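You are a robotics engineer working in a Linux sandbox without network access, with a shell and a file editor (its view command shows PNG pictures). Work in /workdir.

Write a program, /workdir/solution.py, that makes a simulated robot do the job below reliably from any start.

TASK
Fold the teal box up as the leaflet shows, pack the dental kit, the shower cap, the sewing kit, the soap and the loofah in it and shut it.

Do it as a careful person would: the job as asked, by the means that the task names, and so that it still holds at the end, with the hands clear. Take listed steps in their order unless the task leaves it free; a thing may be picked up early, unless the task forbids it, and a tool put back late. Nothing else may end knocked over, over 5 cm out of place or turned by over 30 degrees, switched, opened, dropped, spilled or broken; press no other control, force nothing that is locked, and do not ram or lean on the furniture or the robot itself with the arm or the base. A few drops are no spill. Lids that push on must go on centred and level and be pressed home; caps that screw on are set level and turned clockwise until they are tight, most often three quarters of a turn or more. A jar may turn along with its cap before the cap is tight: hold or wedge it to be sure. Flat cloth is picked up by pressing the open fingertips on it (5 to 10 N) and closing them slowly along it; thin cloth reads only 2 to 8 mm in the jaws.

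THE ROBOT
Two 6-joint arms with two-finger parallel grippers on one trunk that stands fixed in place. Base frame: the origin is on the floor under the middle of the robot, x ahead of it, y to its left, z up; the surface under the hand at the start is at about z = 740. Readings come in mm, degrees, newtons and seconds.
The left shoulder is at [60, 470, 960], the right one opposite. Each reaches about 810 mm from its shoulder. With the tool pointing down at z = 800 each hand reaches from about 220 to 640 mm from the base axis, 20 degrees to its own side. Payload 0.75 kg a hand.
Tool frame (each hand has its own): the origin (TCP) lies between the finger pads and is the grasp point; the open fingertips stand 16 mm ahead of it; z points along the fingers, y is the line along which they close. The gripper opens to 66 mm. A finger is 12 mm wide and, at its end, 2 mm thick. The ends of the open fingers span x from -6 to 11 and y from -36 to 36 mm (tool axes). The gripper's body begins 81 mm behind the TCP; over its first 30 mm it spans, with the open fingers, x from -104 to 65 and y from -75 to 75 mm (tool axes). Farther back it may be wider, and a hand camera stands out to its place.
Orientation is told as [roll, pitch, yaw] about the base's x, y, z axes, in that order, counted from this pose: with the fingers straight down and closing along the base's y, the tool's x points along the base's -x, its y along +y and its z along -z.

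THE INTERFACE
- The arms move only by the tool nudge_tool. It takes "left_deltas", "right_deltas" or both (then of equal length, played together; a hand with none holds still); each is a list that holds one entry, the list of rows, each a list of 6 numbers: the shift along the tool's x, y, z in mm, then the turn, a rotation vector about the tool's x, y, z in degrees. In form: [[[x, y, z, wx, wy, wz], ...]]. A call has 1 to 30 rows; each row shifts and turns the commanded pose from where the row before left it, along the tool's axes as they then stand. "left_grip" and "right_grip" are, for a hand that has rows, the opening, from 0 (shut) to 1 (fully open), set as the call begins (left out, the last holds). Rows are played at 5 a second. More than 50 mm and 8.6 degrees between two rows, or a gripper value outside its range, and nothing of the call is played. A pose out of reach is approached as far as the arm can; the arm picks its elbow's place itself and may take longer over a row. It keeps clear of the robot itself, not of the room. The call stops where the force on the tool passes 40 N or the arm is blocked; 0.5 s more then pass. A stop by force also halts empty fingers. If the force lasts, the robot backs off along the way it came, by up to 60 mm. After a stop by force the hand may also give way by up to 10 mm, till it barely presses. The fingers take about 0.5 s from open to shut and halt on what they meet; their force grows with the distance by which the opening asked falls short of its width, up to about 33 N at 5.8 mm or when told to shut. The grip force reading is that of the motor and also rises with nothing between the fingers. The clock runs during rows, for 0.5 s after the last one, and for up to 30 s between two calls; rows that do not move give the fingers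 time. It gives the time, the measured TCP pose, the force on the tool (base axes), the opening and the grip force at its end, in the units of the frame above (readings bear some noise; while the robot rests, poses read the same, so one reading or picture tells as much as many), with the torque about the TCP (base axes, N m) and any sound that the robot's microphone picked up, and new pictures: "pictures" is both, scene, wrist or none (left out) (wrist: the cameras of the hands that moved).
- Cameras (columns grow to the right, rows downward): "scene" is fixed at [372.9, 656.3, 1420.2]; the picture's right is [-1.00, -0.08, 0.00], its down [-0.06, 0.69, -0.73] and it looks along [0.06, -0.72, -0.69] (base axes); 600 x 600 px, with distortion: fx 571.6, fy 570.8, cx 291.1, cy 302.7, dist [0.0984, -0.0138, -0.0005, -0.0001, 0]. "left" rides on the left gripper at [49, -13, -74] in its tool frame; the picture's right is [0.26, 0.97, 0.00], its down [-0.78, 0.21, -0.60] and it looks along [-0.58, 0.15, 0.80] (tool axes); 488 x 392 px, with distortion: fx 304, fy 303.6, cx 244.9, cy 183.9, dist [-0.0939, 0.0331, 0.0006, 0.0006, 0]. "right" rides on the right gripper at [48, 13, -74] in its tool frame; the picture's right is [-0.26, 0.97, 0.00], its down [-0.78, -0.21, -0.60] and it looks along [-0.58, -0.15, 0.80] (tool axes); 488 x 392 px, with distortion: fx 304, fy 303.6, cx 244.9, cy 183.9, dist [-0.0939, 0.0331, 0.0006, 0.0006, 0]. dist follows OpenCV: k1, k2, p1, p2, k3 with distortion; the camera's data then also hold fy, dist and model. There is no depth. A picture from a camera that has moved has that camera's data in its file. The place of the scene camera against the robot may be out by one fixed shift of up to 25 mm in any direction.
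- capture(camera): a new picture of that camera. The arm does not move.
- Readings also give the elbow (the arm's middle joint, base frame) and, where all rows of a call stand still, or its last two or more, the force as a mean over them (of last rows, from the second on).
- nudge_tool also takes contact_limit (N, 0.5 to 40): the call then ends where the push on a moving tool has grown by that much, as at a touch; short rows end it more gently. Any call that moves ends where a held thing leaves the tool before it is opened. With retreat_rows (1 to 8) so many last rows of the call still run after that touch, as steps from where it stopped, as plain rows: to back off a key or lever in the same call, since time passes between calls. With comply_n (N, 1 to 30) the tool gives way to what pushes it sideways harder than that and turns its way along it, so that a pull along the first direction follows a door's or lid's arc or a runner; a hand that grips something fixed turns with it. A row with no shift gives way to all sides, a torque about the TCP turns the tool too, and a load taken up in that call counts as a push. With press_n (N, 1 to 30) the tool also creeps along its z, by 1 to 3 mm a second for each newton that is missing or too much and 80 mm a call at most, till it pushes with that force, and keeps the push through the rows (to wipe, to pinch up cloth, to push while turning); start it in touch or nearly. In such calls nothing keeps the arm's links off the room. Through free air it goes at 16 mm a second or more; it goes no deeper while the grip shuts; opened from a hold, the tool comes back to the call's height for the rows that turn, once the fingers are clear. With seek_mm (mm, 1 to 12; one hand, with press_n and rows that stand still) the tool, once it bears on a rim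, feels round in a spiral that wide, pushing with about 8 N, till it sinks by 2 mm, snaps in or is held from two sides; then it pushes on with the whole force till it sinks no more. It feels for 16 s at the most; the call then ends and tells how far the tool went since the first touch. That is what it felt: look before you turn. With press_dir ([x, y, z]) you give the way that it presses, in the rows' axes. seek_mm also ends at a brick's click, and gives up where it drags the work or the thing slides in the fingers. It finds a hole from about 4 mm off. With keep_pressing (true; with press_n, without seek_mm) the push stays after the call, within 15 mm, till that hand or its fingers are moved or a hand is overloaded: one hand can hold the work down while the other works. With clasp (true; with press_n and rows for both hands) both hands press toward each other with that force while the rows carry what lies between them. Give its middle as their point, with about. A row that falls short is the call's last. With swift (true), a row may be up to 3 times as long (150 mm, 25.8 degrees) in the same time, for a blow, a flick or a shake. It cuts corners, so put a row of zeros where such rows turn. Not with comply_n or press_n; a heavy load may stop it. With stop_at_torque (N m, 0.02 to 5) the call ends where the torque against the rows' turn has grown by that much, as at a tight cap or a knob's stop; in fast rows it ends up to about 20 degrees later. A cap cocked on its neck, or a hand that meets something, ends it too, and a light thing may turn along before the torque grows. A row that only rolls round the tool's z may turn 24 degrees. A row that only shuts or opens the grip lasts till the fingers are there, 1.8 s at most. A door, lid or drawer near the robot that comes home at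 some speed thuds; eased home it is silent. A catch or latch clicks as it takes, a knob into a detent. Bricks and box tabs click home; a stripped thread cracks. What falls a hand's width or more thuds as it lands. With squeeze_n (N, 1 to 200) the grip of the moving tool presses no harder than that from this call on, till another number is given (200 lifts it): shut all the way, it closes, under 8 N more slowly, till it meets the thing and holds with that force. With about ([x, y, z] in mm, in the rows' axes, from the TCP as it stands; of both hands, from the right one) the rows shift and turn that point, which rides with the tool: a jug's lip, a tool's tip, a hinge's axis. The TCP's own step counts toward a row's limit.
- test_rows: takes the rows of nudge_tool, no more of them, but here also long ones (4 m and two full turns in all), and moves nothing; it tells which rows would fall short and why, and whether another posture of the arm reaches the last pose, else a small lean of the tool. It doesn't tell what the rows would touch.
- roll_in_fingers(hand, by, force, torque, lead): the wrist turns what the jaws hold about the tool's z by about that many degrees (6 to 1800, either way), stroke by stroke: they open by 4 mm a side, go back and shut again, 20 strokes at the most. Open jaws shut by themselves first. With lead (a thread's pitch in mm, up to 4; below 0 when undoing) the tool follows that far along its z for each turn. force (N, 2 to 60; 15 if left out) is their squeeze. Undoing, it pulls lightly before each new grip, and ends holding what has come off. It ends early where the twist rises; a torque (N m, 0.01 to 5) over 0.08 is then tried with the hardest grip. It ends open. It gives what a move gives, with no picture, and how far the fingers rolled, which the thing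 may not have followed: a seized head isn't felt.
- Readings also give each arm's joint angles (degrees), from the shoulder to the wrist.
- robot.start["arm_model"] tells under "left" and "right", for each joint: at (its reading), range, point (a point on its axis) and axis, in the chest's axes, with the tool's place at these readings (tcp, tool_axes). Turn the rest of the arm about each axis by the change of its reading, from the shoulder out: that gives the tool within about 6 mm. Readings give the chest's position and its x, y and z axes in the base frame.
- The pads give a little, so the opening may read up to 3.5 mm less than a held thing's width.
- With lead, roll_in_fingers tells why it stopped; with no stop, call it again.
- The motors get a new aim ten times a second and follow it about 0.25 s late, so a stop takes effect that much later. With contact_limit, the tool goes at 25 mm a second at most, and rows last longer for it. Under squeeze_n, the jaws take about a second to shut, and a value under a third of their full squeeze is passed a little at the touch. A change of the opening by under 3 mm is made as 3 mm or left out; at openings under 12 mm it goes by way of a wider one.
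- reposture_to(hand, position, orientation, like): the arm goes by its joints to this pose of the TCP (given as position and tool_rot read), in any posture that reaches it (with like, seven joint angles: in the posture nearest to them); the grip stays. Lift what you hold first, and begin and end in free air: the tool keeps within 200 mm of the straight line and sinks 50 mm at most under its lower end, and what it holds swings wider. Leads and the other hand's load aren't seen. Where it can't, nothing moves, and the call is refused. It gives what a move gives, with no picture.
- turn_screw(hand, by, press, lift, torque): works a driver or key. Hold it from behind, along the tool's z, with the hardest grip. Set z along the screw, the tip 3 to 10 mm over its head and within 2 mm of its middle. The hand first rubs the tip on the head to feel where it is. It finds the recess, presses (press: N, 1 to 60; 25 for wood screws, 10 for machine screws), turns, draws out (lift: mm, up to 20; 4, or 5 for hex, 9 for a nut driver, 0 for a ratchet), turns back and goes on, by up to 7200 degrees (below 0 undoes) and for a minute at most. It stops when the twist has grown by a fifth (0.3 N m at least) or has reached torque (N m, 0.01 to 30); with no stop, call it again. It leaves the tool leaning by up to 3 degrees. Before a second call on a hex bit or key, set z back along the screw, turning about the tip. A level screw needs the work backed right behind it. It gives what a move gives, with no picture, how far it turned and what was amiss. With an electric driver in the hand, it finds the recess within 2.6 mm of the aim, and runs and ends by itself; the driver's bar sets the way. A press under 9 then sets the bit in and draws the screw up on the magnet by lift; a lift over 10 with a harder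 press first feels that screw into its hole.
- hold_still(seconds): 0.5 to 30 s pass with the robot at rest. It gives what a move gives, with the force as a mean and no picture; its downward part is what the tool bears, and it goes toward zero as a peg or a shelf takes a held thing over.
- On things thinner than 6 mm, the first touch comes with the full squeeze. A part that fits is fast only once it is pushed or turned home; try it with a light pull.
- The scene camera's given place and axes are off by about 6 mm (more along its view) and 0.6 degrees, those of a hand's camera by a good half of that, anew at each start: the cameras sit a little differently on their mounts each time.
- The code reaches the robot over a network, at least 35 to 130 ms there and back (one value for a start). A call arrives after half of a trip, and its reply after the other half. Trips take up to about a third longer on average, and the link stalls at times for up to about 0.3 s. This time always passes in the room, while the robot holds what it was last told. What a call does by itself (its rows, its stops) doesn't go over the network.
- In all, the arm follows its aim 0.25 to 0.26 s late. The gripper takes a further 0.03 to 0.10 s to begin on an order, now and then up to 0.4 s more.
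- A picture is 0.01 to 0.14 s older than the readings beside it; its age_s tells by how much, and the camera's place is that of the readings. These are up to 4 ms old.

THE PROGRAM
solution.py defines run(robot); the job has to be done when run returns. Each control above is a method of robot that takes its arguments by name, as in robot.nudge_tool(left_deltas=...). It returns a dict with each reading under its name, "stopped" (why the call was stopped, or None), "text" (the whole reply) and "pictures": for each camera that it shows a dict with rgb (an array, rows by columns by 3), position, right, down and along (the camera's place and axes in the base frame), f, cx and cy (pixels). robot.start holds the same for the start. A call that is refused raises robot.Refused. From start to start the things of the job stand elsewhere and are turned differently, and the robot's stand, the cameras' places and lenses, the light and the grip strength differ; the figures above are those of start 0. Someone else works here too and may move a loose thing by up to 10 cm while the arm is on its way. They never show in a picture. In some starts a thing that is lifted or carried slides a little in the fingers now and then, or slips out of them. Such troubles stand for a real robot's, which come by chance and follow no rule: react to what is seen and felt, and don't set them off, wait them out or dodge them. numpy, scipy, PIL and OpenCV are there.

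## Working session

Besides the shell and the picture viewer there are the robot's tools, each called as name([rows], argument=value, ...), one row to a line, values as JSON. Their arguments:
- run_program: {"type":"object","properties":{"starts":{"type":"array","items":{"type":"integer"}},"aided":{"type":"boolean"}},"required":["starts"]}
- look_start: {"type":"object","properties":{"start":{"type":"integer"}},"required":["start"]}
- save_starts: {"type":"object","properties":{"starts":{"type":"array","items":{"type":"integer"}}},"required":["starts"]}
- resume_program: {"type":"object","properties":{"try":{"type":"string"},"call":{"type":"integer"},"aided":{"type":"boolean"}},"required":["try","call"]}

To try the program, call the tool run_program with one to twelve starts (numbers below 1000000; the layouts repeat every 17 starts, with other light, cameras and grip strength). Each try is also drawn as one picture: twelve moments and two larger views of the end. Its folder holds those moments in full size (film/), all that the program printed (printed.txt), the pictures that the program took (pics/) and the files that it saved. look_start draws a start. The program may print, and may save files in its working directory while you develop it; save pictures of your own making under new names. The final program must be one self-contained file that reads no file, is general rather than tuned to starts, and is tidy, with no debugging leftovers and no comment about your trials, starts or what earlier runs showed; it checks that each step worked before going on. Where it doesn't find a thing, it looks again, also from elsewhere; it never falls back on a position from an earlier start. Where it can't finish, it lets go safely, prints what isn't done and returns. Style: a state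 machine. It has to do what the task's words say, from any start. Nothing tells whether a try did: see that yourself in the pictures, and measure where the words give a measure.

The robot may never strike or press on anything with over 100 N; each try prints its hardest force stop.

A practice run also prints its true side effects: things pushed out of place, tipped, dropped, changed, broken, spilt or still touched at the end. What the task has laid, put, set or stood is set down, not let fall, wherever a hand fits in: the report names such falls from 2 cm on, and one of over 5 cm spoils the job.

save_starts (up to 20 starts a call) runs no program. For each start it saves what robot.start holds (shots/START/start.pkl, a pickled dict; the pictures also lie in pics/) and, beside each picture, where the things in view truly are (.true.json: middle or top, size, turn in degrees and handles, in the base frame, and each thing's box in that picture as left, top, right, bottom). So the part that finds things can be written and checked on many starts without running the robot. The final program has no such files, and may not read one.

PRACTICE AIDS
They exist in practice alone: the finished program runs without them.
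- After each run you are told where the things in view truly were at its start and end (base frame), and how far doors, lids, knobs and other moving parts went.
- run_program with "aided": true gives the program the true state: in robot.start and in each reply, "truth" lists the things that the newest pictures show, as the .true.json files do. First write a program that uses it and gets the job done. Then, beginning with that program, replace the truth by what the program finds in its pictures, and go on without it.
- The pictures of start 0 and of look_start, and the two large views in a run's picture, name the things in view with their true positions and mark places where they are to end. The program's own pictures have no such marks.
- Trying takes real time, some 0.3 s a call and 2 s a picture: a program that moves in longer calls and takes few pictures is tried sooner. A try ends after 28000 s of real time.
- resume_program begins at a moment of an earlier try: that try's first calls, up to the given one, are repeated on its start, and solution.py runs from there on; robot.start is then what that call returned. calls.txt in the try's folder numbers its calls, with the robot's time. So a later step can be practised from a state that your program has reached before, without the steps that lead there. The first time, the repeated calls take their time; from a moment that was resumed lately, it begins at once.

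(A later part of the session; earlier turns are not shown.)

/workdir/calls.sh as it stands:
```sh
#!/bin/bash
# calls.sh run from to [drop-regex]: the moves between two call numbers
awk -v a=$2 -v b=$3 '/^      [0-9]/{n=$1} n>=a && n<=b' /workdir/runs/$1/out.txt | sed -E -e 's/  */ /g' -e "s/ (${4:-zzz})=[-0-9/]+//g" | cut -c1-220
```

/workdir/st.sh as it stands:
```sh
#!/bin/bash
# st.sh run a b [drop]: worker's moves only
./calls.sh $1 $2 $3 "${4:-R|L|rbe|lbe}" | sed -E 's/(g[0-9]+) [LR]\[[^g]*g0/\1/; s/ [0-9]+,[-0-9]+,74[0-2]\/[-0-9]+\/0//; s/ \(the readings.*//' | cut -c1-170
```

```bash
cd /workdir && echo "# 4"; ./st.sh 066_start4 205 246; echo "# 15"; ./st.sh 066_start15 222 262 'rbe|lbe'
```

```text
# 4
 205 R[75 -11 6] e[0 1 1] F[6 -1 9] g66 rfe=90 lfe=86
 206 R[75 -12 7] e[0 0 2] F[7 -2 10] g66 fr=2 rfe=90 lfe=86
 207 R[75 -1 7] e[1 0 0] F[23 -5 12] g66 rfe=90 lfe=86
 208 R[70 -1 38] e[5 1 -5] F[12 -2 -4] g66 fr=6 to=11 in=10 rfe=90 lfe=86
 209 R[38 1 41] e[-4 2 2] F[13 -1 4] g66 fr=4 to=23 in=46 rfe=90 lfe=86
 210 R[-3 -5 36] e[-3 0 -1] F[15 -3 3] g66 fr=9 to=22 in=113 rfe=90 lfe=86
 211 R[34 -8 19] e[1 -1 -4] F[-8 4 -4] g66 to=10 in=57 rfe=90 lfe=86
 212 R[28 -7 15] e[1 0 -2] F[7 -1 9] g66 to=9 in=60 rfe=90 lfe=86
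 213 R[26 -6 19] e[5 1 -9] F[16 -3 -6] g66 fr=4 to=10 in=60 rfe=90 lfe=86
 214 R[12 1 42] e[8 7 0] F[28 -6 9] g66 fr=32 to=12 in=60 rfe=90 lfe=86
 215 R[-41 3 66] e[-13 9 23] F[10 0 17] g66 fr=90 to=11 in=58 rfe=90 lfe=90
 216 R[21 -6 42] e[-1 0 -4] F[-11 3 -3] g66 fr=42 to=10 in=57 rfe=90 lfe=86
 217 R[26 -5 115] e[-1 1 -5] F[1 1 -4] g66 fr=42 to=10 in=57 rfe=90 lfe=86
 218 L[6 62 5] e[6 7 0] F[-4 4 5] g0 fr=42 to=10 in=57 rfe=90 lfe=86
 219 L[1 57 65] e[1 2 -5] F[1 0 -5] g0 fr=42 to=10 in=57 rfe=90 lfe=86
 220 L[98 -24 200] e[1 0 1] F[-5 2 0] g66 R[-134 -110 177] e[2 0 -2] F[0 11 -1] g66 fr=42 to=10 in=57 rfe=90 lfe=86
 see 223 box [374.5 57.3 -12.3 0. ] err [-9.5 0.3] -0.3 tilt 0 moved 8 fr=41/42 to=25/10 in=44/57 rfe=87/90 lfe=84/86
== 223 t358 real547 fold inner right margin 28
 225 L[1 170 32] e[1 0 -1] F[-7 3 2] g0 R[0 -178 104] e[0 -3 0] F[5 7 -3] g66 fr=42 to=10 in=57 rfe=90 lfe=91
 see 228 box [378.3 57.1 -11.7 0. ] err [-5.7 0.1] 0.3 tilt 0 moved 4 fr=39/42 to=24/10 in=44/57 rfe=87/90 lfe=84/86
 229 L[1 170 4] e[1 0 1] F[-7 2 5] g0 fr=42 to=10 in=57 rfe=90 lfe=91
 230 L[2 169 3] e[2 -1 0] F[-3 2 21] g0 fr=42 to=10 in=57 rfe=90 lfe=91
 232 R[91 0 104] e[1 -1 0] F[7 -4 0] g66 fr=42 to=10 in=57 rfe=90 lfe=91
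 233 R[90 1 58] e[1 0 -1] F[-1 0 2] g66 fr=42 to=10 in=57 rfe=90 lfe=86
 234 R[-5 3 60] e[0 2 2] F[9 -4 2] g66 fr=79 to=13 in=78 rfe=90 lfe=88
 235 R[-6 3 48] e[2 2 -3] F[8 -3 2] g66 fr=60 to=9 in=58 rfe=90 lfe=86
 236 R[-11 3 44] e[5 3 -4] F[11 -4 2] g54 fr=71 to=9 in=57 rfe=90 lfe=88
 237 R[-16 4 42] e[2 3 0] F[16 -5 8] g44 fr=84 to=6 in=60 rfe=90 lfe=89
 238 R[-20 4 40] e[-3 3 16] F[22 -8 22] g42 fr=90 to=-6 in=72 rfe=90 lfe=90
 STOP stopped in row 5 (right hand): the force on the tool passed its limit at 40 N
 239 R[-19 7 35] e[0 0 0] F[-3 3 2] g42 fr=82 to=-2 in=81 rfe=90 lfe=89
inner: stopped in row 5 (right hand): the force on the tool passed its limit at 40 N
 240 R[7 -67 36] e[0 1 1] F[-1 -3 -4] g56 388,62,742/-11/1 fr=75 in=58 rfe=90 lfe=88
 241 R[6 -65 123] e[0 3 9] F[1 1 -5] g56 fr=48 in=57 rfe=90 lfe=90
 243 L[4 171 4] e[1 0 0] F[4 -1 -4] g0 fr=48 in=57 rfe=90 lfe=90
 244 L[5 169 73] e[2 -3 5] F[-1 -1 -4] g0 fr=48 in=57 rfe=90 lfe=86
 245 L[1 147 222] e[-4 2 5] F[1 -1 -4] g66 R[-124 -76 193] e[-1 -2 -1] F[3 14 0] g66 fr=48 in=57 rfe=90 lfe=86
 see 249 box [383. 62.8 -11.5 0. ] err [-5. 0.8] -0.5 tilt 0 moved 7 fr=45/48 to=46/0 in=12/57 rfe=87/90 lfe=85/86
== 249 t396 real604 fold inner right margin 28
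# 15
 222 L[74 -12 5] e[0 0 0] F[7 6 2] g66 R=89 rfe=88 lfe=90
 223 L[75 -12 6] e[0 0 -1] F[7 8 2] g66 fr=2 R=89 rfe=88 lfe=90
 224 L[72 -1 8] e[-1 0 1] F[6 -10 -4] g66 fr=3 R=89 rfe=88 lfe=90
 225 L[66 -3 44] e[2 0 0] F[5 1 -4] g66 fr=12 to=9 in=8 R=89 rfe=88 lfe=90
 226 L[50 -4 42] e[8 -3 2] F[9 6 6] g66 to=38 in=19 R=89 rfe=88 lfe=90
 227 L[-1 -7 38] e[-2 -1 1] F[8 6 3] g66 fr=9 to=104 in=15 R=89 rfe=88 lfe=90
 228 L[35 -9 25] e[2 -1 1] F[-2 -1 2] g66 to=52 in=6 R=89 rfe=88 lfe=90
 229 L[24 -6 20] e[-3 2 3] F[3 -2 4] g66 to=61 in=6 R=89 rfe=88 lfe=90
 230 L[21 -6 29] e[0 2 0] F[8 4 -7] g66 fr=10 to=63 in=6 R=89 rfe=88 lfe=90
 231 L[11 -7 43] e[7 0 0] F[8 5 -3] g66 fr=31 to=68 in=6 R=89 rfe=88 lfe=90
 232 L[-8 -11 49] e[19 -4 6] F[18 13 16] g66 fr=54 to=86 in=6 R=89 rfe=88 lfe=90
 233 L[22 -5 45] e[0 1 -1] F[-2 -7 -4] g66 fr=23 to=52 in=6 R=89 rfe=88 lfe=90
 234 L[27 -5 120] e[0 1 -1] F[0 0 -4] g66 fr=24 to=52 in=6 R=89 rfe=88 L=89 lfe=90
 235 R[1 56 4] e[1 1 -2] F[-2 -6 -1] g0 fr=23 to=52 in=6 R=89 rfe=88 L=89 lfe=90
 236 R[3 57 69] e[3 2 -1] F[-1 -1 -6] g0 fr=23 to=52 in=6 R=89 rfe=88 lfe=90
 237 L[68 -60 216] e[0 0 -2] F[-8 2 0] g66 R[126 38 153] e[2 3 -2] F[-1 -12 -3] g66 fr=23 to=52 in=6 R=89 rfe=88 lfe=89
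 see 240 box [355.5 162.8 165.7 0. ] err [-10.5 0.8] 0.7 tilt 0 moved 2 fr=26/23 to=51/52 in=2/6 R=91/89 rfe=87/88 L=87/89 lfe=91/90
== 240 t397 real596 fold inner left margin 28
 241 L[-3 -187 90] e[-3 0 -3] F[-2 0 3] g66 fr=23 to=52 in=6 rfe=88 lfe=89
 see 244 box [357.6 163.3 165.3 0. ] err [-8.4 1.3] 0.3 tilt 0 moved 3 fr=24/23 to=48/52 in=10/6 R=91/89 rfe=87/88 L=90/89 lfe=91/90
 245 R[1 169 6] e[1 -1 3] F[2 8 2] g0 fr=23 to=52 in=6 rfe=88 lfe=89
 246 R[1 170 3] e[1 0 0] F[1 5 16] g0 fr=23 to=52 in=6 rfe=88 lfe=89
 248 L[99 -1 90] e[-1 0 -3] F[-1 7 0] g66 fr=23 to=52 in=6 rfe=88 lfe=89
 249 L[100 -1 48] e[0 0 0] F[0 -2 4] g66 fr=23 to=52 in=6 rfe=88 lfe=89
 250 L[-4 -1 59] e[2 0 0] F[4 6 4] g66 fr=23 to=95 in=11 rfe=88 lfe=90
 251 L[-7 -1 51] e[2 -1 -1] F[3 6 6] g66 fr=18 to=109 in=12 rfe=88 lfe=90
 252 L[-8 -1 48] e[9 -1 0] F[6 9 11] g54 fr=24 to=115 in=13 rfe=94 lfe=95
 253 L[-17 0 42] e[3 0 0] F[6 5 5] g43 fr=31 to=126 in=12 rfe=129 lfe=131
 254 L[-22 1 24] e[-4 1 0] F[4 7 6] g38 fr=27 to=146 in=12 rfe=131 lfe=132
 255 L[-19 1 8] e[-3 2 2] F[0 2 14] g38 fr=18 to=155 in=23 rfe=107 lfe=111
 256 L[-17 1 7] e[-6 2 1] F[-6 -5 1] g27 fr=17 to=155 in=24 rfe=105 lfe=109
 257 L[-8 0 8] e[-4 1 2] F[-5 -8 -1] g11 fr=17 to=155 in=24 rfe=105 lfe=109
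 258 L[-3 -1 8] e[1 0 2] F[-2 -3 -2] g0 fr=18 to=155 in=23 rfe=104 lfe=109
 259 L[-5 0 7] e[-1 0 1] F[-3 -6 -2] g0 fr=18 to=155 in=23 rfe=104 lfe=109
 260 L[-4 -1 7] e[0 -1 1] F[4 6 4] g0 fr=18 to=155 in=23 rfe=104 lfe=109
 261 L[-4 -1 7] e[0 -1 1] F[4 6 4] g0 fr=18 to=155 in=23 rfe=104 lfe=109
inner: the card is not between the jaws
 262 L[-1 -80 7] e[0 3 1] F[6 -2 2] g14 fr=18 to=155 in=24 rfe=104 lfe=108
```

```bash
cd /workdir && echo "# 0"; ./st.sh 066_start0 234 300; echo "# 2"; ./st.sh 066_start2 248 288
```

```text
# 0
 234 R[75 13 5] e[1 0 0] F[13 -6 7] g66 rfe=89 lfe=89
 235 R[75 14 5] e[1 1 -1] F[12 -6 5] g66 fr=2 rfe=89 lfe=89
 236 R[73 3 8] e[0 1 0] F[13 -5 3] g66 fr=2 rfe=89 lfe=89
 237 R[67 5 40] e[4 1 -3] F[7 -1 -5] g66 fr=11 to=8 in=8 rfe=89 lfe=89
 238 R[40 5 42] e[-1 4 2] F[12 -5 5] g66 fr=4 to=44 in=20 rfe=89 lfe=89
 239 R[0 10 37] e[0 3 0] F[13 -6 3] g66 fr=8 to=102 in=17 rfe=89 lfe=89
 240 R[35 8 21] e[3 0 -3] F[-7 6 -5] g66 to=50 in=8 rfe=89 lfe=89
 241 R[25 6 17] e[-1 -3 0] F[3 -1 3] g66 to=53 in=8 rfe=89 lfe=89
 242 R[22 6 26] e[1 -2 -2] F[8 -2 -7] g66 fr=9 to=62 in=8 rfe=89 lfe=89
 243 R[8 11 45] e[5 4 3] F[18 -8 5] g66 fr=37 to=65 in=8 rfe=89 lfe=89
 244 R[-38 10 60] e[-9 3 16] F[9 -3 14] g66 fr=90 to=71 in=8 rfe=90 lfe=92
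 245 R[25 7 42] e[4 1 -4] F[-9 7 -2] g66 fr=43 to=50 in=8 rfe=89 lfe=90
 246 R[27 9 119] e[1 3 -2] F[-1 -1 -5] g66 fr=43 to=50 in=8 rfe=89 lfe=90
 247 L[0 56 4] e[0 1 -1] F[0 0 6] g0 fr=43 to=50 in=8 rfe=89 lfe=90
 248 L[1 57 65] e[1 2 -4] F[0 0 -5] g0 fr=43 to=50 in=8 rfe=89 lfe=90
 249 L[-202 -38 241] e[1 2 -4] F[0 -1 -4] g66 fr=43 to=50 in=8 rfe=89 lfe=90
 250 R[-75 -78 220] e[-3 1 0] F[5 8 0] g66 fr=43 to=50 in=8 rfe=89 lfe=90
 see 253 box [356. 22.5 -3.4 0. ] err [-3. -2.5] -0.4 tilt 0 moved 1 fr=49/43 to=46/50 in=3/8 rfe=91/89 lfe=90/90
== 253 t442 real646 fold inner right margin 28
 254 L[-1 173 30] e[-1 2 -3] F[0 1 3] g0 R[-1 -166 109] e[-1 -1 -1] F[6 7 -1] g66 fr=43 to=50 in=8 rfe=90 lfe=90
 see 257 box [357. 21.9 -3.2 0. ] err [-2. -3.1] -0.2 tilt 0 moved 1 fr=42/43 to=52/50 in=8/8 rfe=91/89 lfe=90/90
 258 L[-1 173 3] e[-1 3 0] F[-2 2 11] g0 fr=43 to=50 in=8 rfe=90 lfe=90
 259 L[-1 173 2] e[0 2 -1] F[-1 2 30] g0 fr=43 to=50 in=8 rfe=90 lfe=90
 261 R[80 -2 109] e[1 -2 -1] F[2 -3 1] g66 fr=43 to=50 in=8 rfe=90 lfe=90
 262 R[81 -1 64] e[2 -1 -2] F[-1 1 3] g66 fr=43 to=50 in=8 rfe=90 lfe=90
 263 R[-7 1 60] e[-1 1 1] F[8 -4 2] g66 fr=84 to=70 in=9 rfe=89 lfe=90
 264 R[-10 1 50] e[-1 1 -1] F[7 -4 3] g66 fr=85 to=80 in=11 rfe=89 lfe=90
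 265 R[-16 0 46] e[1 0 -2] F[7 -4 3] g54 fr=84 to=86 in=13 rfe=89 lfe=90
 266 R[-20 1 43] e[-1 0 1] F[13 -6 7] g42 fr=90 to=89 in=14 rfe=91 lfe=94
 267 R[-19 4 31] e[-2 3 7] F[15 -6 12] g39 fr=90 to=98 in=26 rfe=90 lfe=93
 268 R[-18 2 8] e[-3 2 2] F[0 1 6] g37 fr=90 to=98 in=47 rfe=90 lfe=92
 STOP stopped in row 4 (right hand): the held thing left the tool; the commanded pose is now the measured one
 269 R[-12 2 6] e[0 0 0] F[0 0 2] g27 fr=89 to=97 in=62 rfe=90 lfe=90
 270 R[-11 1 11] e[-1 0 5] F[-3 1 -4] g28 359,23,744/-3/1 fr=89 to=97 in=62 rfe=90 lfe=90
 271 R[-5 1 11] e[-2 1 5] F[-8 6 -3] g14 360,23,744/-3/2 fr=89 to=72 in=101 ba=2 rfe=90 lfe=90
 272 R[-3 3 10] e[1 2 4] F[-3 2 -5] g8 361,24,744/-3/1 fr=90 to=71 in=109 rfe=90 lfe=90
 273 R[-3 3 8] e[0 2 2] F[-9 7 -8] g9 361,24,744/-3/0 fr=90 to=70 in=110 ba=-3 li=3 rfe=90 lfe=90
 274 R[-3 4 16] e[0 4 10] F[15 -8 4] g9 362,24,747/-2/3 fr=90 to=80 in=100 ba=3 rfe=90 lfe=90 heard: click, click
 275 R[-3 4 16] e[0 4 10] F[14 -7 4] g9 362,24,747/-2/3 fr=90 to=80 in=100 ba=3 rfe=90 lfe=90
 276 R[-7 4 16] e[-3 3 10] F[8 -5 2] g30 fr=90 to=80 in=99 rfe=90 lfe=90
 277 R[-6 2 88] e[-2 2 8] F[-1 -1 -5] g30 fr=90 to=80 in=99 rfe=90 lfe=90
 278 L[1 167 4] e[1 -3 1] F[-3 3 -2] g0 fr=90 to=80 in=99 rfe=90 lfe=90
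 279 L[3 167 72] e[3 -3 4] F[0 0 -5] g0 fr=90 to=80 in=99 rfe=90 lfe=90
 280 L[-239 46 170] e[0 3 5] F[0 -6 -2] g66 fr=90 to=80 in=99 rfe=90 lfe=90
 282 R[-120 -52 203] e[-2 3 9] F[0 -1 -4] g66 fr=90 to=80 in=99 rfe=90 lfe=90
 see 286 box [359.4 20.5 -2.9 0. ] err [-2.6 -3.5] -0.9 tilt 0 moved 3 fr=88/90 to=111/80 in=72/99 rfe=91/90 lfe=90/90
== 286 t490 real722 fold tabs right margin 28
 287 R[1 -85 85] e[1 -3 0] F[1 3 4] g0 fr=90 to=80 in=99 rfe=90 lfe=90
 see 289 box [359.6 20.6 -2.8 0. ] err [-2.4 -3.4] -0.8 tilt 0 moved 0 fr=88/90 to=122/80 in=63/99 rfe=91/90 lfe=85/90
 291 R[-1 0 84] e[4 1 -1] F[-1 1 3] g0 fr=90 to=80 in=99 rfe=90 lfe=90
 292 R[-2 2 65] e[2 2 0] F[-2 0 3] g0 fr=90 to=80 in=99 rfe=90 lfe=90
 293 R[-1 1 55] e[3 1 0] F[-1 2 4] g0 fr=90 to=80 in=99 rfe=90 lfe=90
 294 R[-2 1 55] e[3 1 0] F[-4 3 18] g0 fr=90 to=80 in=99 rfe=90 lfe=90
 295 R[-2 1 55] e[3 1 0] F[-4 2 26] g0 fr=90 to=80 in=99 rfe=90 lfe=90
 296 R[-1 1 63] e[3 2 -2] F[0 -1 -4] g0 fr=90 to=81 in=98 rfe=90 lfe=90
 297 R[0 0 108] e[5 1 -2] F[0 0 -5] g0 fr=90 to=81 in=98 rfe=90 lfe=90
 298 L[-239 46 163] e[-1 1 -2] F[-1 7 0] g66 R[-16 -194 204] e[-1 -2 1] F[8 8 0] g66 fr=90 to=81 in=98 rfe=90 lfe=90
 see 301 box [358.7 19.8 -3. 0. ] err [-2.3 -3.2] -1.0 tilt 0 moved 1 fr=86/90 to=121/81 in=64/98 rfe=91/90 lfe=90/90
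== 301 t505 real740 fold back right margin 28
# 2
 248 R[77 -12 4] e[2 -1 1] F[3 5 4] g66 rfe=90 lfe=91
 249 R[77 -12 6] e[2 -1 1] F[4 2 5] g66 fr=2 rfe=90 lfe=91
 250 R[78 0 6] e[3 0 0] F[13 -10 6] g66 fr=2 rfe=90 lfe=91
 251 R[74 -1 36] e[8 0 -5] F[7 -2 -5] g66 fr=9 to=8 in=7 rfe=90 lfe=91
 252 R[51 5 40] e[8 5 2] F[11 -5 5] g66 fr=4 to=22 in=37 rfe=90 lfe=91
 253 R[5 -4 35] e[4 1 0] F[13 -8 2] g66 fr=10 to=23 in=105 rfe=90 lfe=91
 254 R[37 -7 19] e[4 -1 -2] F[-5 9 -4] g66 to=9 in=54 rfe=90 lfe=91
 255 R[31 -8 14] e[3 -1 -1] F[3 -1 3] g66 to=9 in=59 rfe=90 lfe=91
 256 R[29 -7 21] e[7 0 -5] F[8 0 -6] g66 fr=8 to=9 in=59 rfe=90 lfe=91
 257 R[19 -2 39] e[15 4 -1] F[20 -15 6] g66 fr=31 to=10 in=58 rfe=90 lfe=91
 258 R[-33 3 64] e[-6 8 22] F[6 -3 15] g66 fr=90 to=11 in=54 rfe=90 lfe=91
 259 R[25 -6 39] e[3 -1 -5] F[-8 10 -3] g66 fr=42 to=9 in=54 rfe=90 lfe=91
 260 R[29 -7 114] e[2 -3 -4] F[-1 0 -6] g66 fr=42 to=9 in=54 rfe=90 lfe=91
 261 L[2 58 3] e[2 3 -2] F[1 1 8] g0 fr=42 to=9 in=54 rfe=90 lfe=91
 262 L[-1 55 68] e[-1 -1 -1] F[-1 0 -5] g0 fr=42 to=9 in=54 rfe=90 lfe=91
 263 L[167 -37 155] e[1 3 -1] F[-7 8 0] g66 R[-119 -92 192] e[-2 0 -2] F[8 8 0] g66 fr=42 to=9 in=54 rfe=90 lfe=91
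 see 266 box [361.6 71.3 18.5 0. ] err [ 6.6 -0.7] -0.5 tilt 0 moved 11 fr=45/42 to=50/9 in=3/54 rfe=90/90 lfe=90/91
== 266 t452 real683 fold inner right margin 28
 268 L[-1 171 30] e[-1 1 -3] F[0 -1 3] g0 R[2 -173 106] e[1 -3 -1] F[1 -1 3] g66 fr=42 to=9 in=54 rfe=90 lfe=90
 see 271 box [361.2 69.8 18.3 0. ] err [ 6.2 -2.2] -0.7 tilt 0 moved 2 fr=40/42 to=39/9 in=23/54 rfe=89/90 lfe=90/91
 272 L[-2 174 2] e[-2 3 -1] F[-2 6 15] g0 fr=42 to=9 in=54 rfe=90 lfe=90
 273 L[-2 174 2] e[-2 3 -1] F[-1 3 34] g0 fr=42 to=9 in=54 rfe=90 lfe=90
 275 R[86 2 104] e[2 0 -3] F[-5 10 -3] g66 fr=42 to=9 in=54 rfe=90 lfe=90
 276 R[86 3 63] e[2 0 0] F[-2 2 3] g66 fr=42 to=9 in=54 rfe=90 lfe=91
 277 R[-8 1 59] e[-2 -1 1] F[6 -8 3] g65 fr=84 to=13 in=75 rfe=90 lfe=91
 278 R[-10 1 49] e[-1 -1 -2] F[4 -6 4] g66 fr=84 to=14 in=86 rfe=90 lfe=91
 279 R[-16 -1 44] e[1 -1 -4] F[6 -8 3] g54 fr=82 to=16 in=93 rfe=90 lfe=91
 280 R[-20 -1 41] e[0 -1 -1] F[10 -9 6] g42 fr=90 to=16 in=96 rfe=90 lfe=91
 STOP stopped in row 5 (left hand): the force on the tool passed its limit at 43 N
 281 R[-18 2 25] e[0 0 0] F[-5 7 1] g38 fr=90 to=19 in=117 rfe=90 lfe=91
inner: stopped in row 5 (left hand): the force on the tool passed its limit at 43 N
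 282 R[4 -70 29] e[2 -2 3] F[6 4 -4] g52 356,73,744/19/1 fr=74 to=8 in=60 rfe=89 lfe=91
 283 R[4 -68 124] e[1 0 10] F[0 0 -5] g52 fr=48 to=8 in=59 rfe=90 lfe=90
 285 L[-2 174 2] e[1 1 0] F[0 0 -4] g0 fr=48 to=8 in=59 rfe=90 lfe=90
 286 L[-1 171 72] e[2 -2 5] F[0 1 -4] g0 fr=48 to=8 in=59 rfe=89 lfe=91
 287 L[25 145 221] e[2 1 4] F[-1 -1 -4] g66 R[-143 -55 176] e[-3 0 -4] F[9 9 0] g66 fr=48 to=8 in=59 rfe=90 lfe=91
 see 291 box [364.8 73.1 18.9 0. ] err [7.8 0.1] -0.1 tilt 0 moved 5 fr=51/48 to=70/8 in=-11/59 rfe=89/89 lfe=90/91
== 291 t488 real736 fold inner right margin 28
```

```bash
cd /workdir && ./calls.sh 066_start0 302 342 'R|L|rbe|lbe|rfe|lfe|fr|to|in' | cut -c1-175; ./calls.sh 066_start0 406 442 'R|L|rbe|lbe|rfe|lfe|fr|to|in|rw|lw' | cut -c1-175
```

```text
 302 L[-1 117 35] e[-1 1 -1] F[0 -1 3] g0 R[-1 -108 95] e[-1 -3 -1] F[1 2 3] g0 361,23,742/-2/0
 see 305 box [358.6 19.9 -3.1 0. ] err [-2.4 -3.1] -1.1 tilt 0 moved 0
 306 L[-1 117 6] e[-1 0 0] F[-5 3 4] g0 361,23,742/-2/0
 307 L[0 117 4] e[0 1 -2] F[-1 1 23] g0 361,23,741/-2/0
 309 R[-192 1 95] e[-2 2 -1] F[-4 3 1] g0 L[30 0 4] e[1 0 -2] F[1 0 23] g0 361,23,741/-2/0
 310 R[-190 2 36] e[-1 2 -1] F[-4 4 4] g0 L[30 0 4] e[1 0 -2] F[0 1 23] g0 361,23,741/-2/0
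 311 R[-175 -2 35] e[-2 -2 -2] F[-7 5 3] g0 L[30 0 4] e[1 0 -2] F[-1 1 23] g0 361,23,741/-2/0
 312 R[-173 -3 36] e[0 -3 -1] F[-13 3 5] g0 L[30 0 4] e[1 0 -2] F[9 6 24] g0 362,23,742/-2/0
 313 R[-159 -4 80] e[-1 -4 -1] F[-5 0 -3] g0 L[30 0 4] e[1 0 -2] F[8 5 24] g0 362,26,763/-2/15 ba=15
 314 R[-125 -5 128] e[-4 -5 -3] F[-3 -2 -2] g0 L[30 0 4] e[1 0 -2] F[5 4 24] g0 362,37,789/-2/33 ba=33
 315 R[-71 -5 165] e[-1 -4 0] F[-10 4 7] g0 L[30 0 4] e[1 0 -2] F[6 3 24] g0 363,60,812/-2/55 ba=55
 316 R[-11 -5 180] e[-1 -4 0] F[-8 3 9] g0 L[30 0 4] e[1 0 -2] F[3 6 23] g0 364,87,825/-2/75 ba=75
 317 R[42 -5 176] e[-1 -4 1] F[-14 6 10] g0 L[30 0 4] e[1 0 -2] F[3 3 28] g0 365,112,828/-2/92 ba=91
 318 R[44 -5 176] e[-2 -4 2] F[-13 6 10] g0 L[30 -1 4] e[1 -1 -2] F[5 4 29] g0 365,113,829/-2/92 ba=91
 319 R[-41 -5 175] e[0 -4 0] F[7 -7 5] g0 L[30 0 4] e[1 0 -2] F[2 4 26] g0 364,73,820/-2/65 ba=65
 320 R[-97 -5 151] e[0 -4 1] F[5 -7 2] g0 L[30 0 4] e[1 0 -2] F[2 4 23] g0 363,49,803/-2/45 ba=45
 321 R[-106 -1 156] e[0 -1 -2] F[7 -5 -3] g0 L[30 0 4] e[1 0 -2] F[1 2 22] g0 362,39,792/-2/35 ba=35
 322 R[-119 -2 220] e[-1 -1 -1] F[1 0 -5] g0 L[30 0 4] e[1 0 -2] F[2 2 22] g0 362,39,792/-2/35 ba=35
 323 L[0 117 4] e[0 1 -1] F[-4 3 3] g0 363,39,792/-2/35 ba=35
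 324 L[2 116 73] e[2 0 2] F[0 0 -5] g0 363,39,791/-2/35 ba=35
 325 L[34 98 226] e[-2 -2 1] F[1 -1 -4] g66 R[-133 -97 224] e[0 -1 -2] F[3 7 0] g66 363,39,791/-2/35
 see 328 box [359.3 19.7 -2.9 35.2] err [ -3.7 -19.3] -0.9 tilt 35 moved 1 ba=35/35
== 328 t543 real805 move_box
 329 L[101 54 127] e[-2 2 0] F[-9 5 1] g36 363,39,791/-2/35 ba=35
 see 331 box [359.8 19.6 -2.8 34.8] err [ -3.2 -19.4] -0.8 tilt 35 moved 1 ba=35/35
 332 L[101 33 78] e[0 1 4] F[-9 7 1] g36 363,39,791/-2/35 ba=35
 333 L[102 32 78] e[0 0 3] F[-6 4 0] g2 362,39,791/-2/35 ba=36
 335 L[99 247 77] e[-1 0 3] F[-1 1 6] g2 497,165,792/97/35 ba=36
 336 L[99 247 77] e[-1 0 2] F[1 1 -1] g30 497,165,792/97/35 ba=36
 337 L[78 245 130] e[-1 1 -1] F[7 -4 -4] g30 497,165,792/97/35 ba=36
 338 L[39 260 184] e[4 5 -3] F[-1 -1 -4] g66 R[-181 278 218] e[0 1 0] F[-8 5 -2] g66 497,165,792/97/35 ba=36
 see 342 box [512.3 162. 96.5 35. ] err [15.3 -3. ] -0.5 tilt 35 moved 5 ba=35/36
== 342 t595 real877 fold right_wing left margin 28
 406 L[107 64 116] e[3 2 -3] F[-1 -1 4] g35 500,167,791/98/35 ba=35
 see 408 box [514.3 165.4 97.1 34.4] err [14.3 -1.6] -0.9 tilt 35 moved 3 ba=34/35
 409 L[105 33 72] e[3 2 -1] F[3 5 3] g35 500,167,791/98/35 ba=35
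 410 L[105 32 71] e[3 2 -2] F[4 4 3] g2 498,170,791/97/34 ba=35
 411 L[107 99 72] e[0 1 -2] F[4 3 2] g2 488,205,792/136/35 ba=35
 412 L[107 99 71] e[0 1 -2] F[2 2 0] g30 489,205,790/136/34 ba=34
 413 L[89 127 122] e[0 2 -1] F[0 -1 -4] g30 489,205,790/136/34 ba=34
 414 L[-51 170 217] e[2 -1 -1] F[9 -1 -1] g66 R[102 305 242] e[0 0 -4] F[5 -11 1] g66 489,205,790/136/34 ba=34
 see 417 box [499.1 212. 135.8 33.6] err [10.1 7. ] -0.2 tilt 34 moved 3 ba=34/34
== 417 t716 real1063 fold flap right margin 28
 418 L[1 111 33] e[1 1 0] F[7 -1 2] g0 R[-11 326 50] e[0 1 0] F[-3 7 2] g66 489,205,790/136/34 ba=34
 see 421 box [498.9 211.8 135.9 33.2] err [9.9 6.8] -0.1 tilt 34 moved 0 ba=34/34
 422 L[3 111 3] e[3 1 0] F[2 -1 6] g0 489,205,790/136/34 ba=34
 423 L[3 111 3] e[3 1 0] F[0 0 26] g0 489,205,790/136/34 ba=34
 425 R[24 11 49] e[0 0 0] F[8 3 3] g66 L[-190 -3 3] e[1 -3 0] F[-1 0 26] g0 489,205,790/136/34 ba=34
 426 R[22 12 17] e[2 1 1] F[7 3 3] g66 L[-190 -3 3] e[1 -3 0] F[-1 0 26] g0 489,205,790/136/34 ba=34
 427 R[16 11 5] e[-2 0 1] F[5 1 4] g66 L[-190 -3 3] e[1 -3 0] F[0 1 26] g0 489,205,790/136/34 ba=34
 428 R[16 11 5] e[-3 0 1] F[8 3 10] g66 L[-190 -3 3] e[1 -3 0] F[0 0 26] g0 489,205,790/136/34 ba=34
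 429 R[16 11 5] e[2 0 0] F[11 4 4] g66 L[-190 -3 3] e[1 -3 0] F[-1 0 28] g0 489,205,790/136/34 ba=34
 430 R[10 10 5] e[0 -1 0] F[18 3 10] g66 L[-190 -3 3] e[1 -3 0] F[-7 -5 25] g0 489,205,790/136/34 ba=34
 431 R[10 11 6] e[0 -1 1] F[7 1 6] g66 L[-190 -3 3] e[1 -3 0] F[-7 -6 26] g0 489,205,790/136/34 ba=34
 432 R[10 12 8] e[0 0 1] F[7 0 7] g66 L[-190 -3 3] e[1 -3 0] F[-9 -6 25] g0 489,205,790/136/34 ba=34
 433 R[10 1 7] e[1 0 0] F[27 5 9] g66 L[-190 -3 3] e[1 -3 0] F[-7 -6 26] g0 489,205,790/136/34 ba=34
 434 R[8 1 30] e[14 -1 -13] F[34 5 2] g66 L[-191 -3 3] e[0 -3 0] F[-7 -5 27] g0 490,206,790/136/34 ba=34 li=6
 435 R[-2 -4 23] e[21 -11 -14] F[39 5 5] g66 L[-199 -3 3] e[-8 -3 0] F[-7 -3 29] g0 499,210,789/134/33 ba=33 li=8 fl=-8
 STOP stopped in row 2 (right hand): the force on the tool passed its limit at 40 N (the readings are from after the stop); the commanded pose is now the measured one
 436 R[-4 -6 21] e[0 0 0] F[-7 -1 -2] g66 L[-202 -3 3] e[0 0 0] F[-1 2 5] g0 503,212,789/133/33 ba=33
flap: stopped in row 2 (right hand): the force on the tool passed its limit at 40 N (the readings are from after the stop); the commanded pose is now the measured one
 437 R[6 294 28] e[0 -3 7] F[4 -10 -3] g66 503,212,789/133/33 ba=33
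 438 R[5 297 127] e[-1 1 12] F[1 -3 -4] g66 503,212,789/133/33 ba=33
 440 L[2 99 4] e[-1 0 1] F[-4 -1 -4] g0 503,212,788/133/33 ba=33
 441 L[0 99 77] e[-2 0 9] F[0 0 -5] g0 503,212,788/133/33 ba=33
 442 L[-45 201 206] e[1 0 6] F[-10 1 0] g66 R[-109 358 192] e[0 0 -2] F[2 -10 -1] g66 503,212,788/133/33 ba=33
 see 446 box [513.2 216.7 132.7 32.3] err [10.2 4.7] -0.3 tilt 33 moved 18 ba=32/33
== 446 t755 real1127 fold flap right margin 28
```

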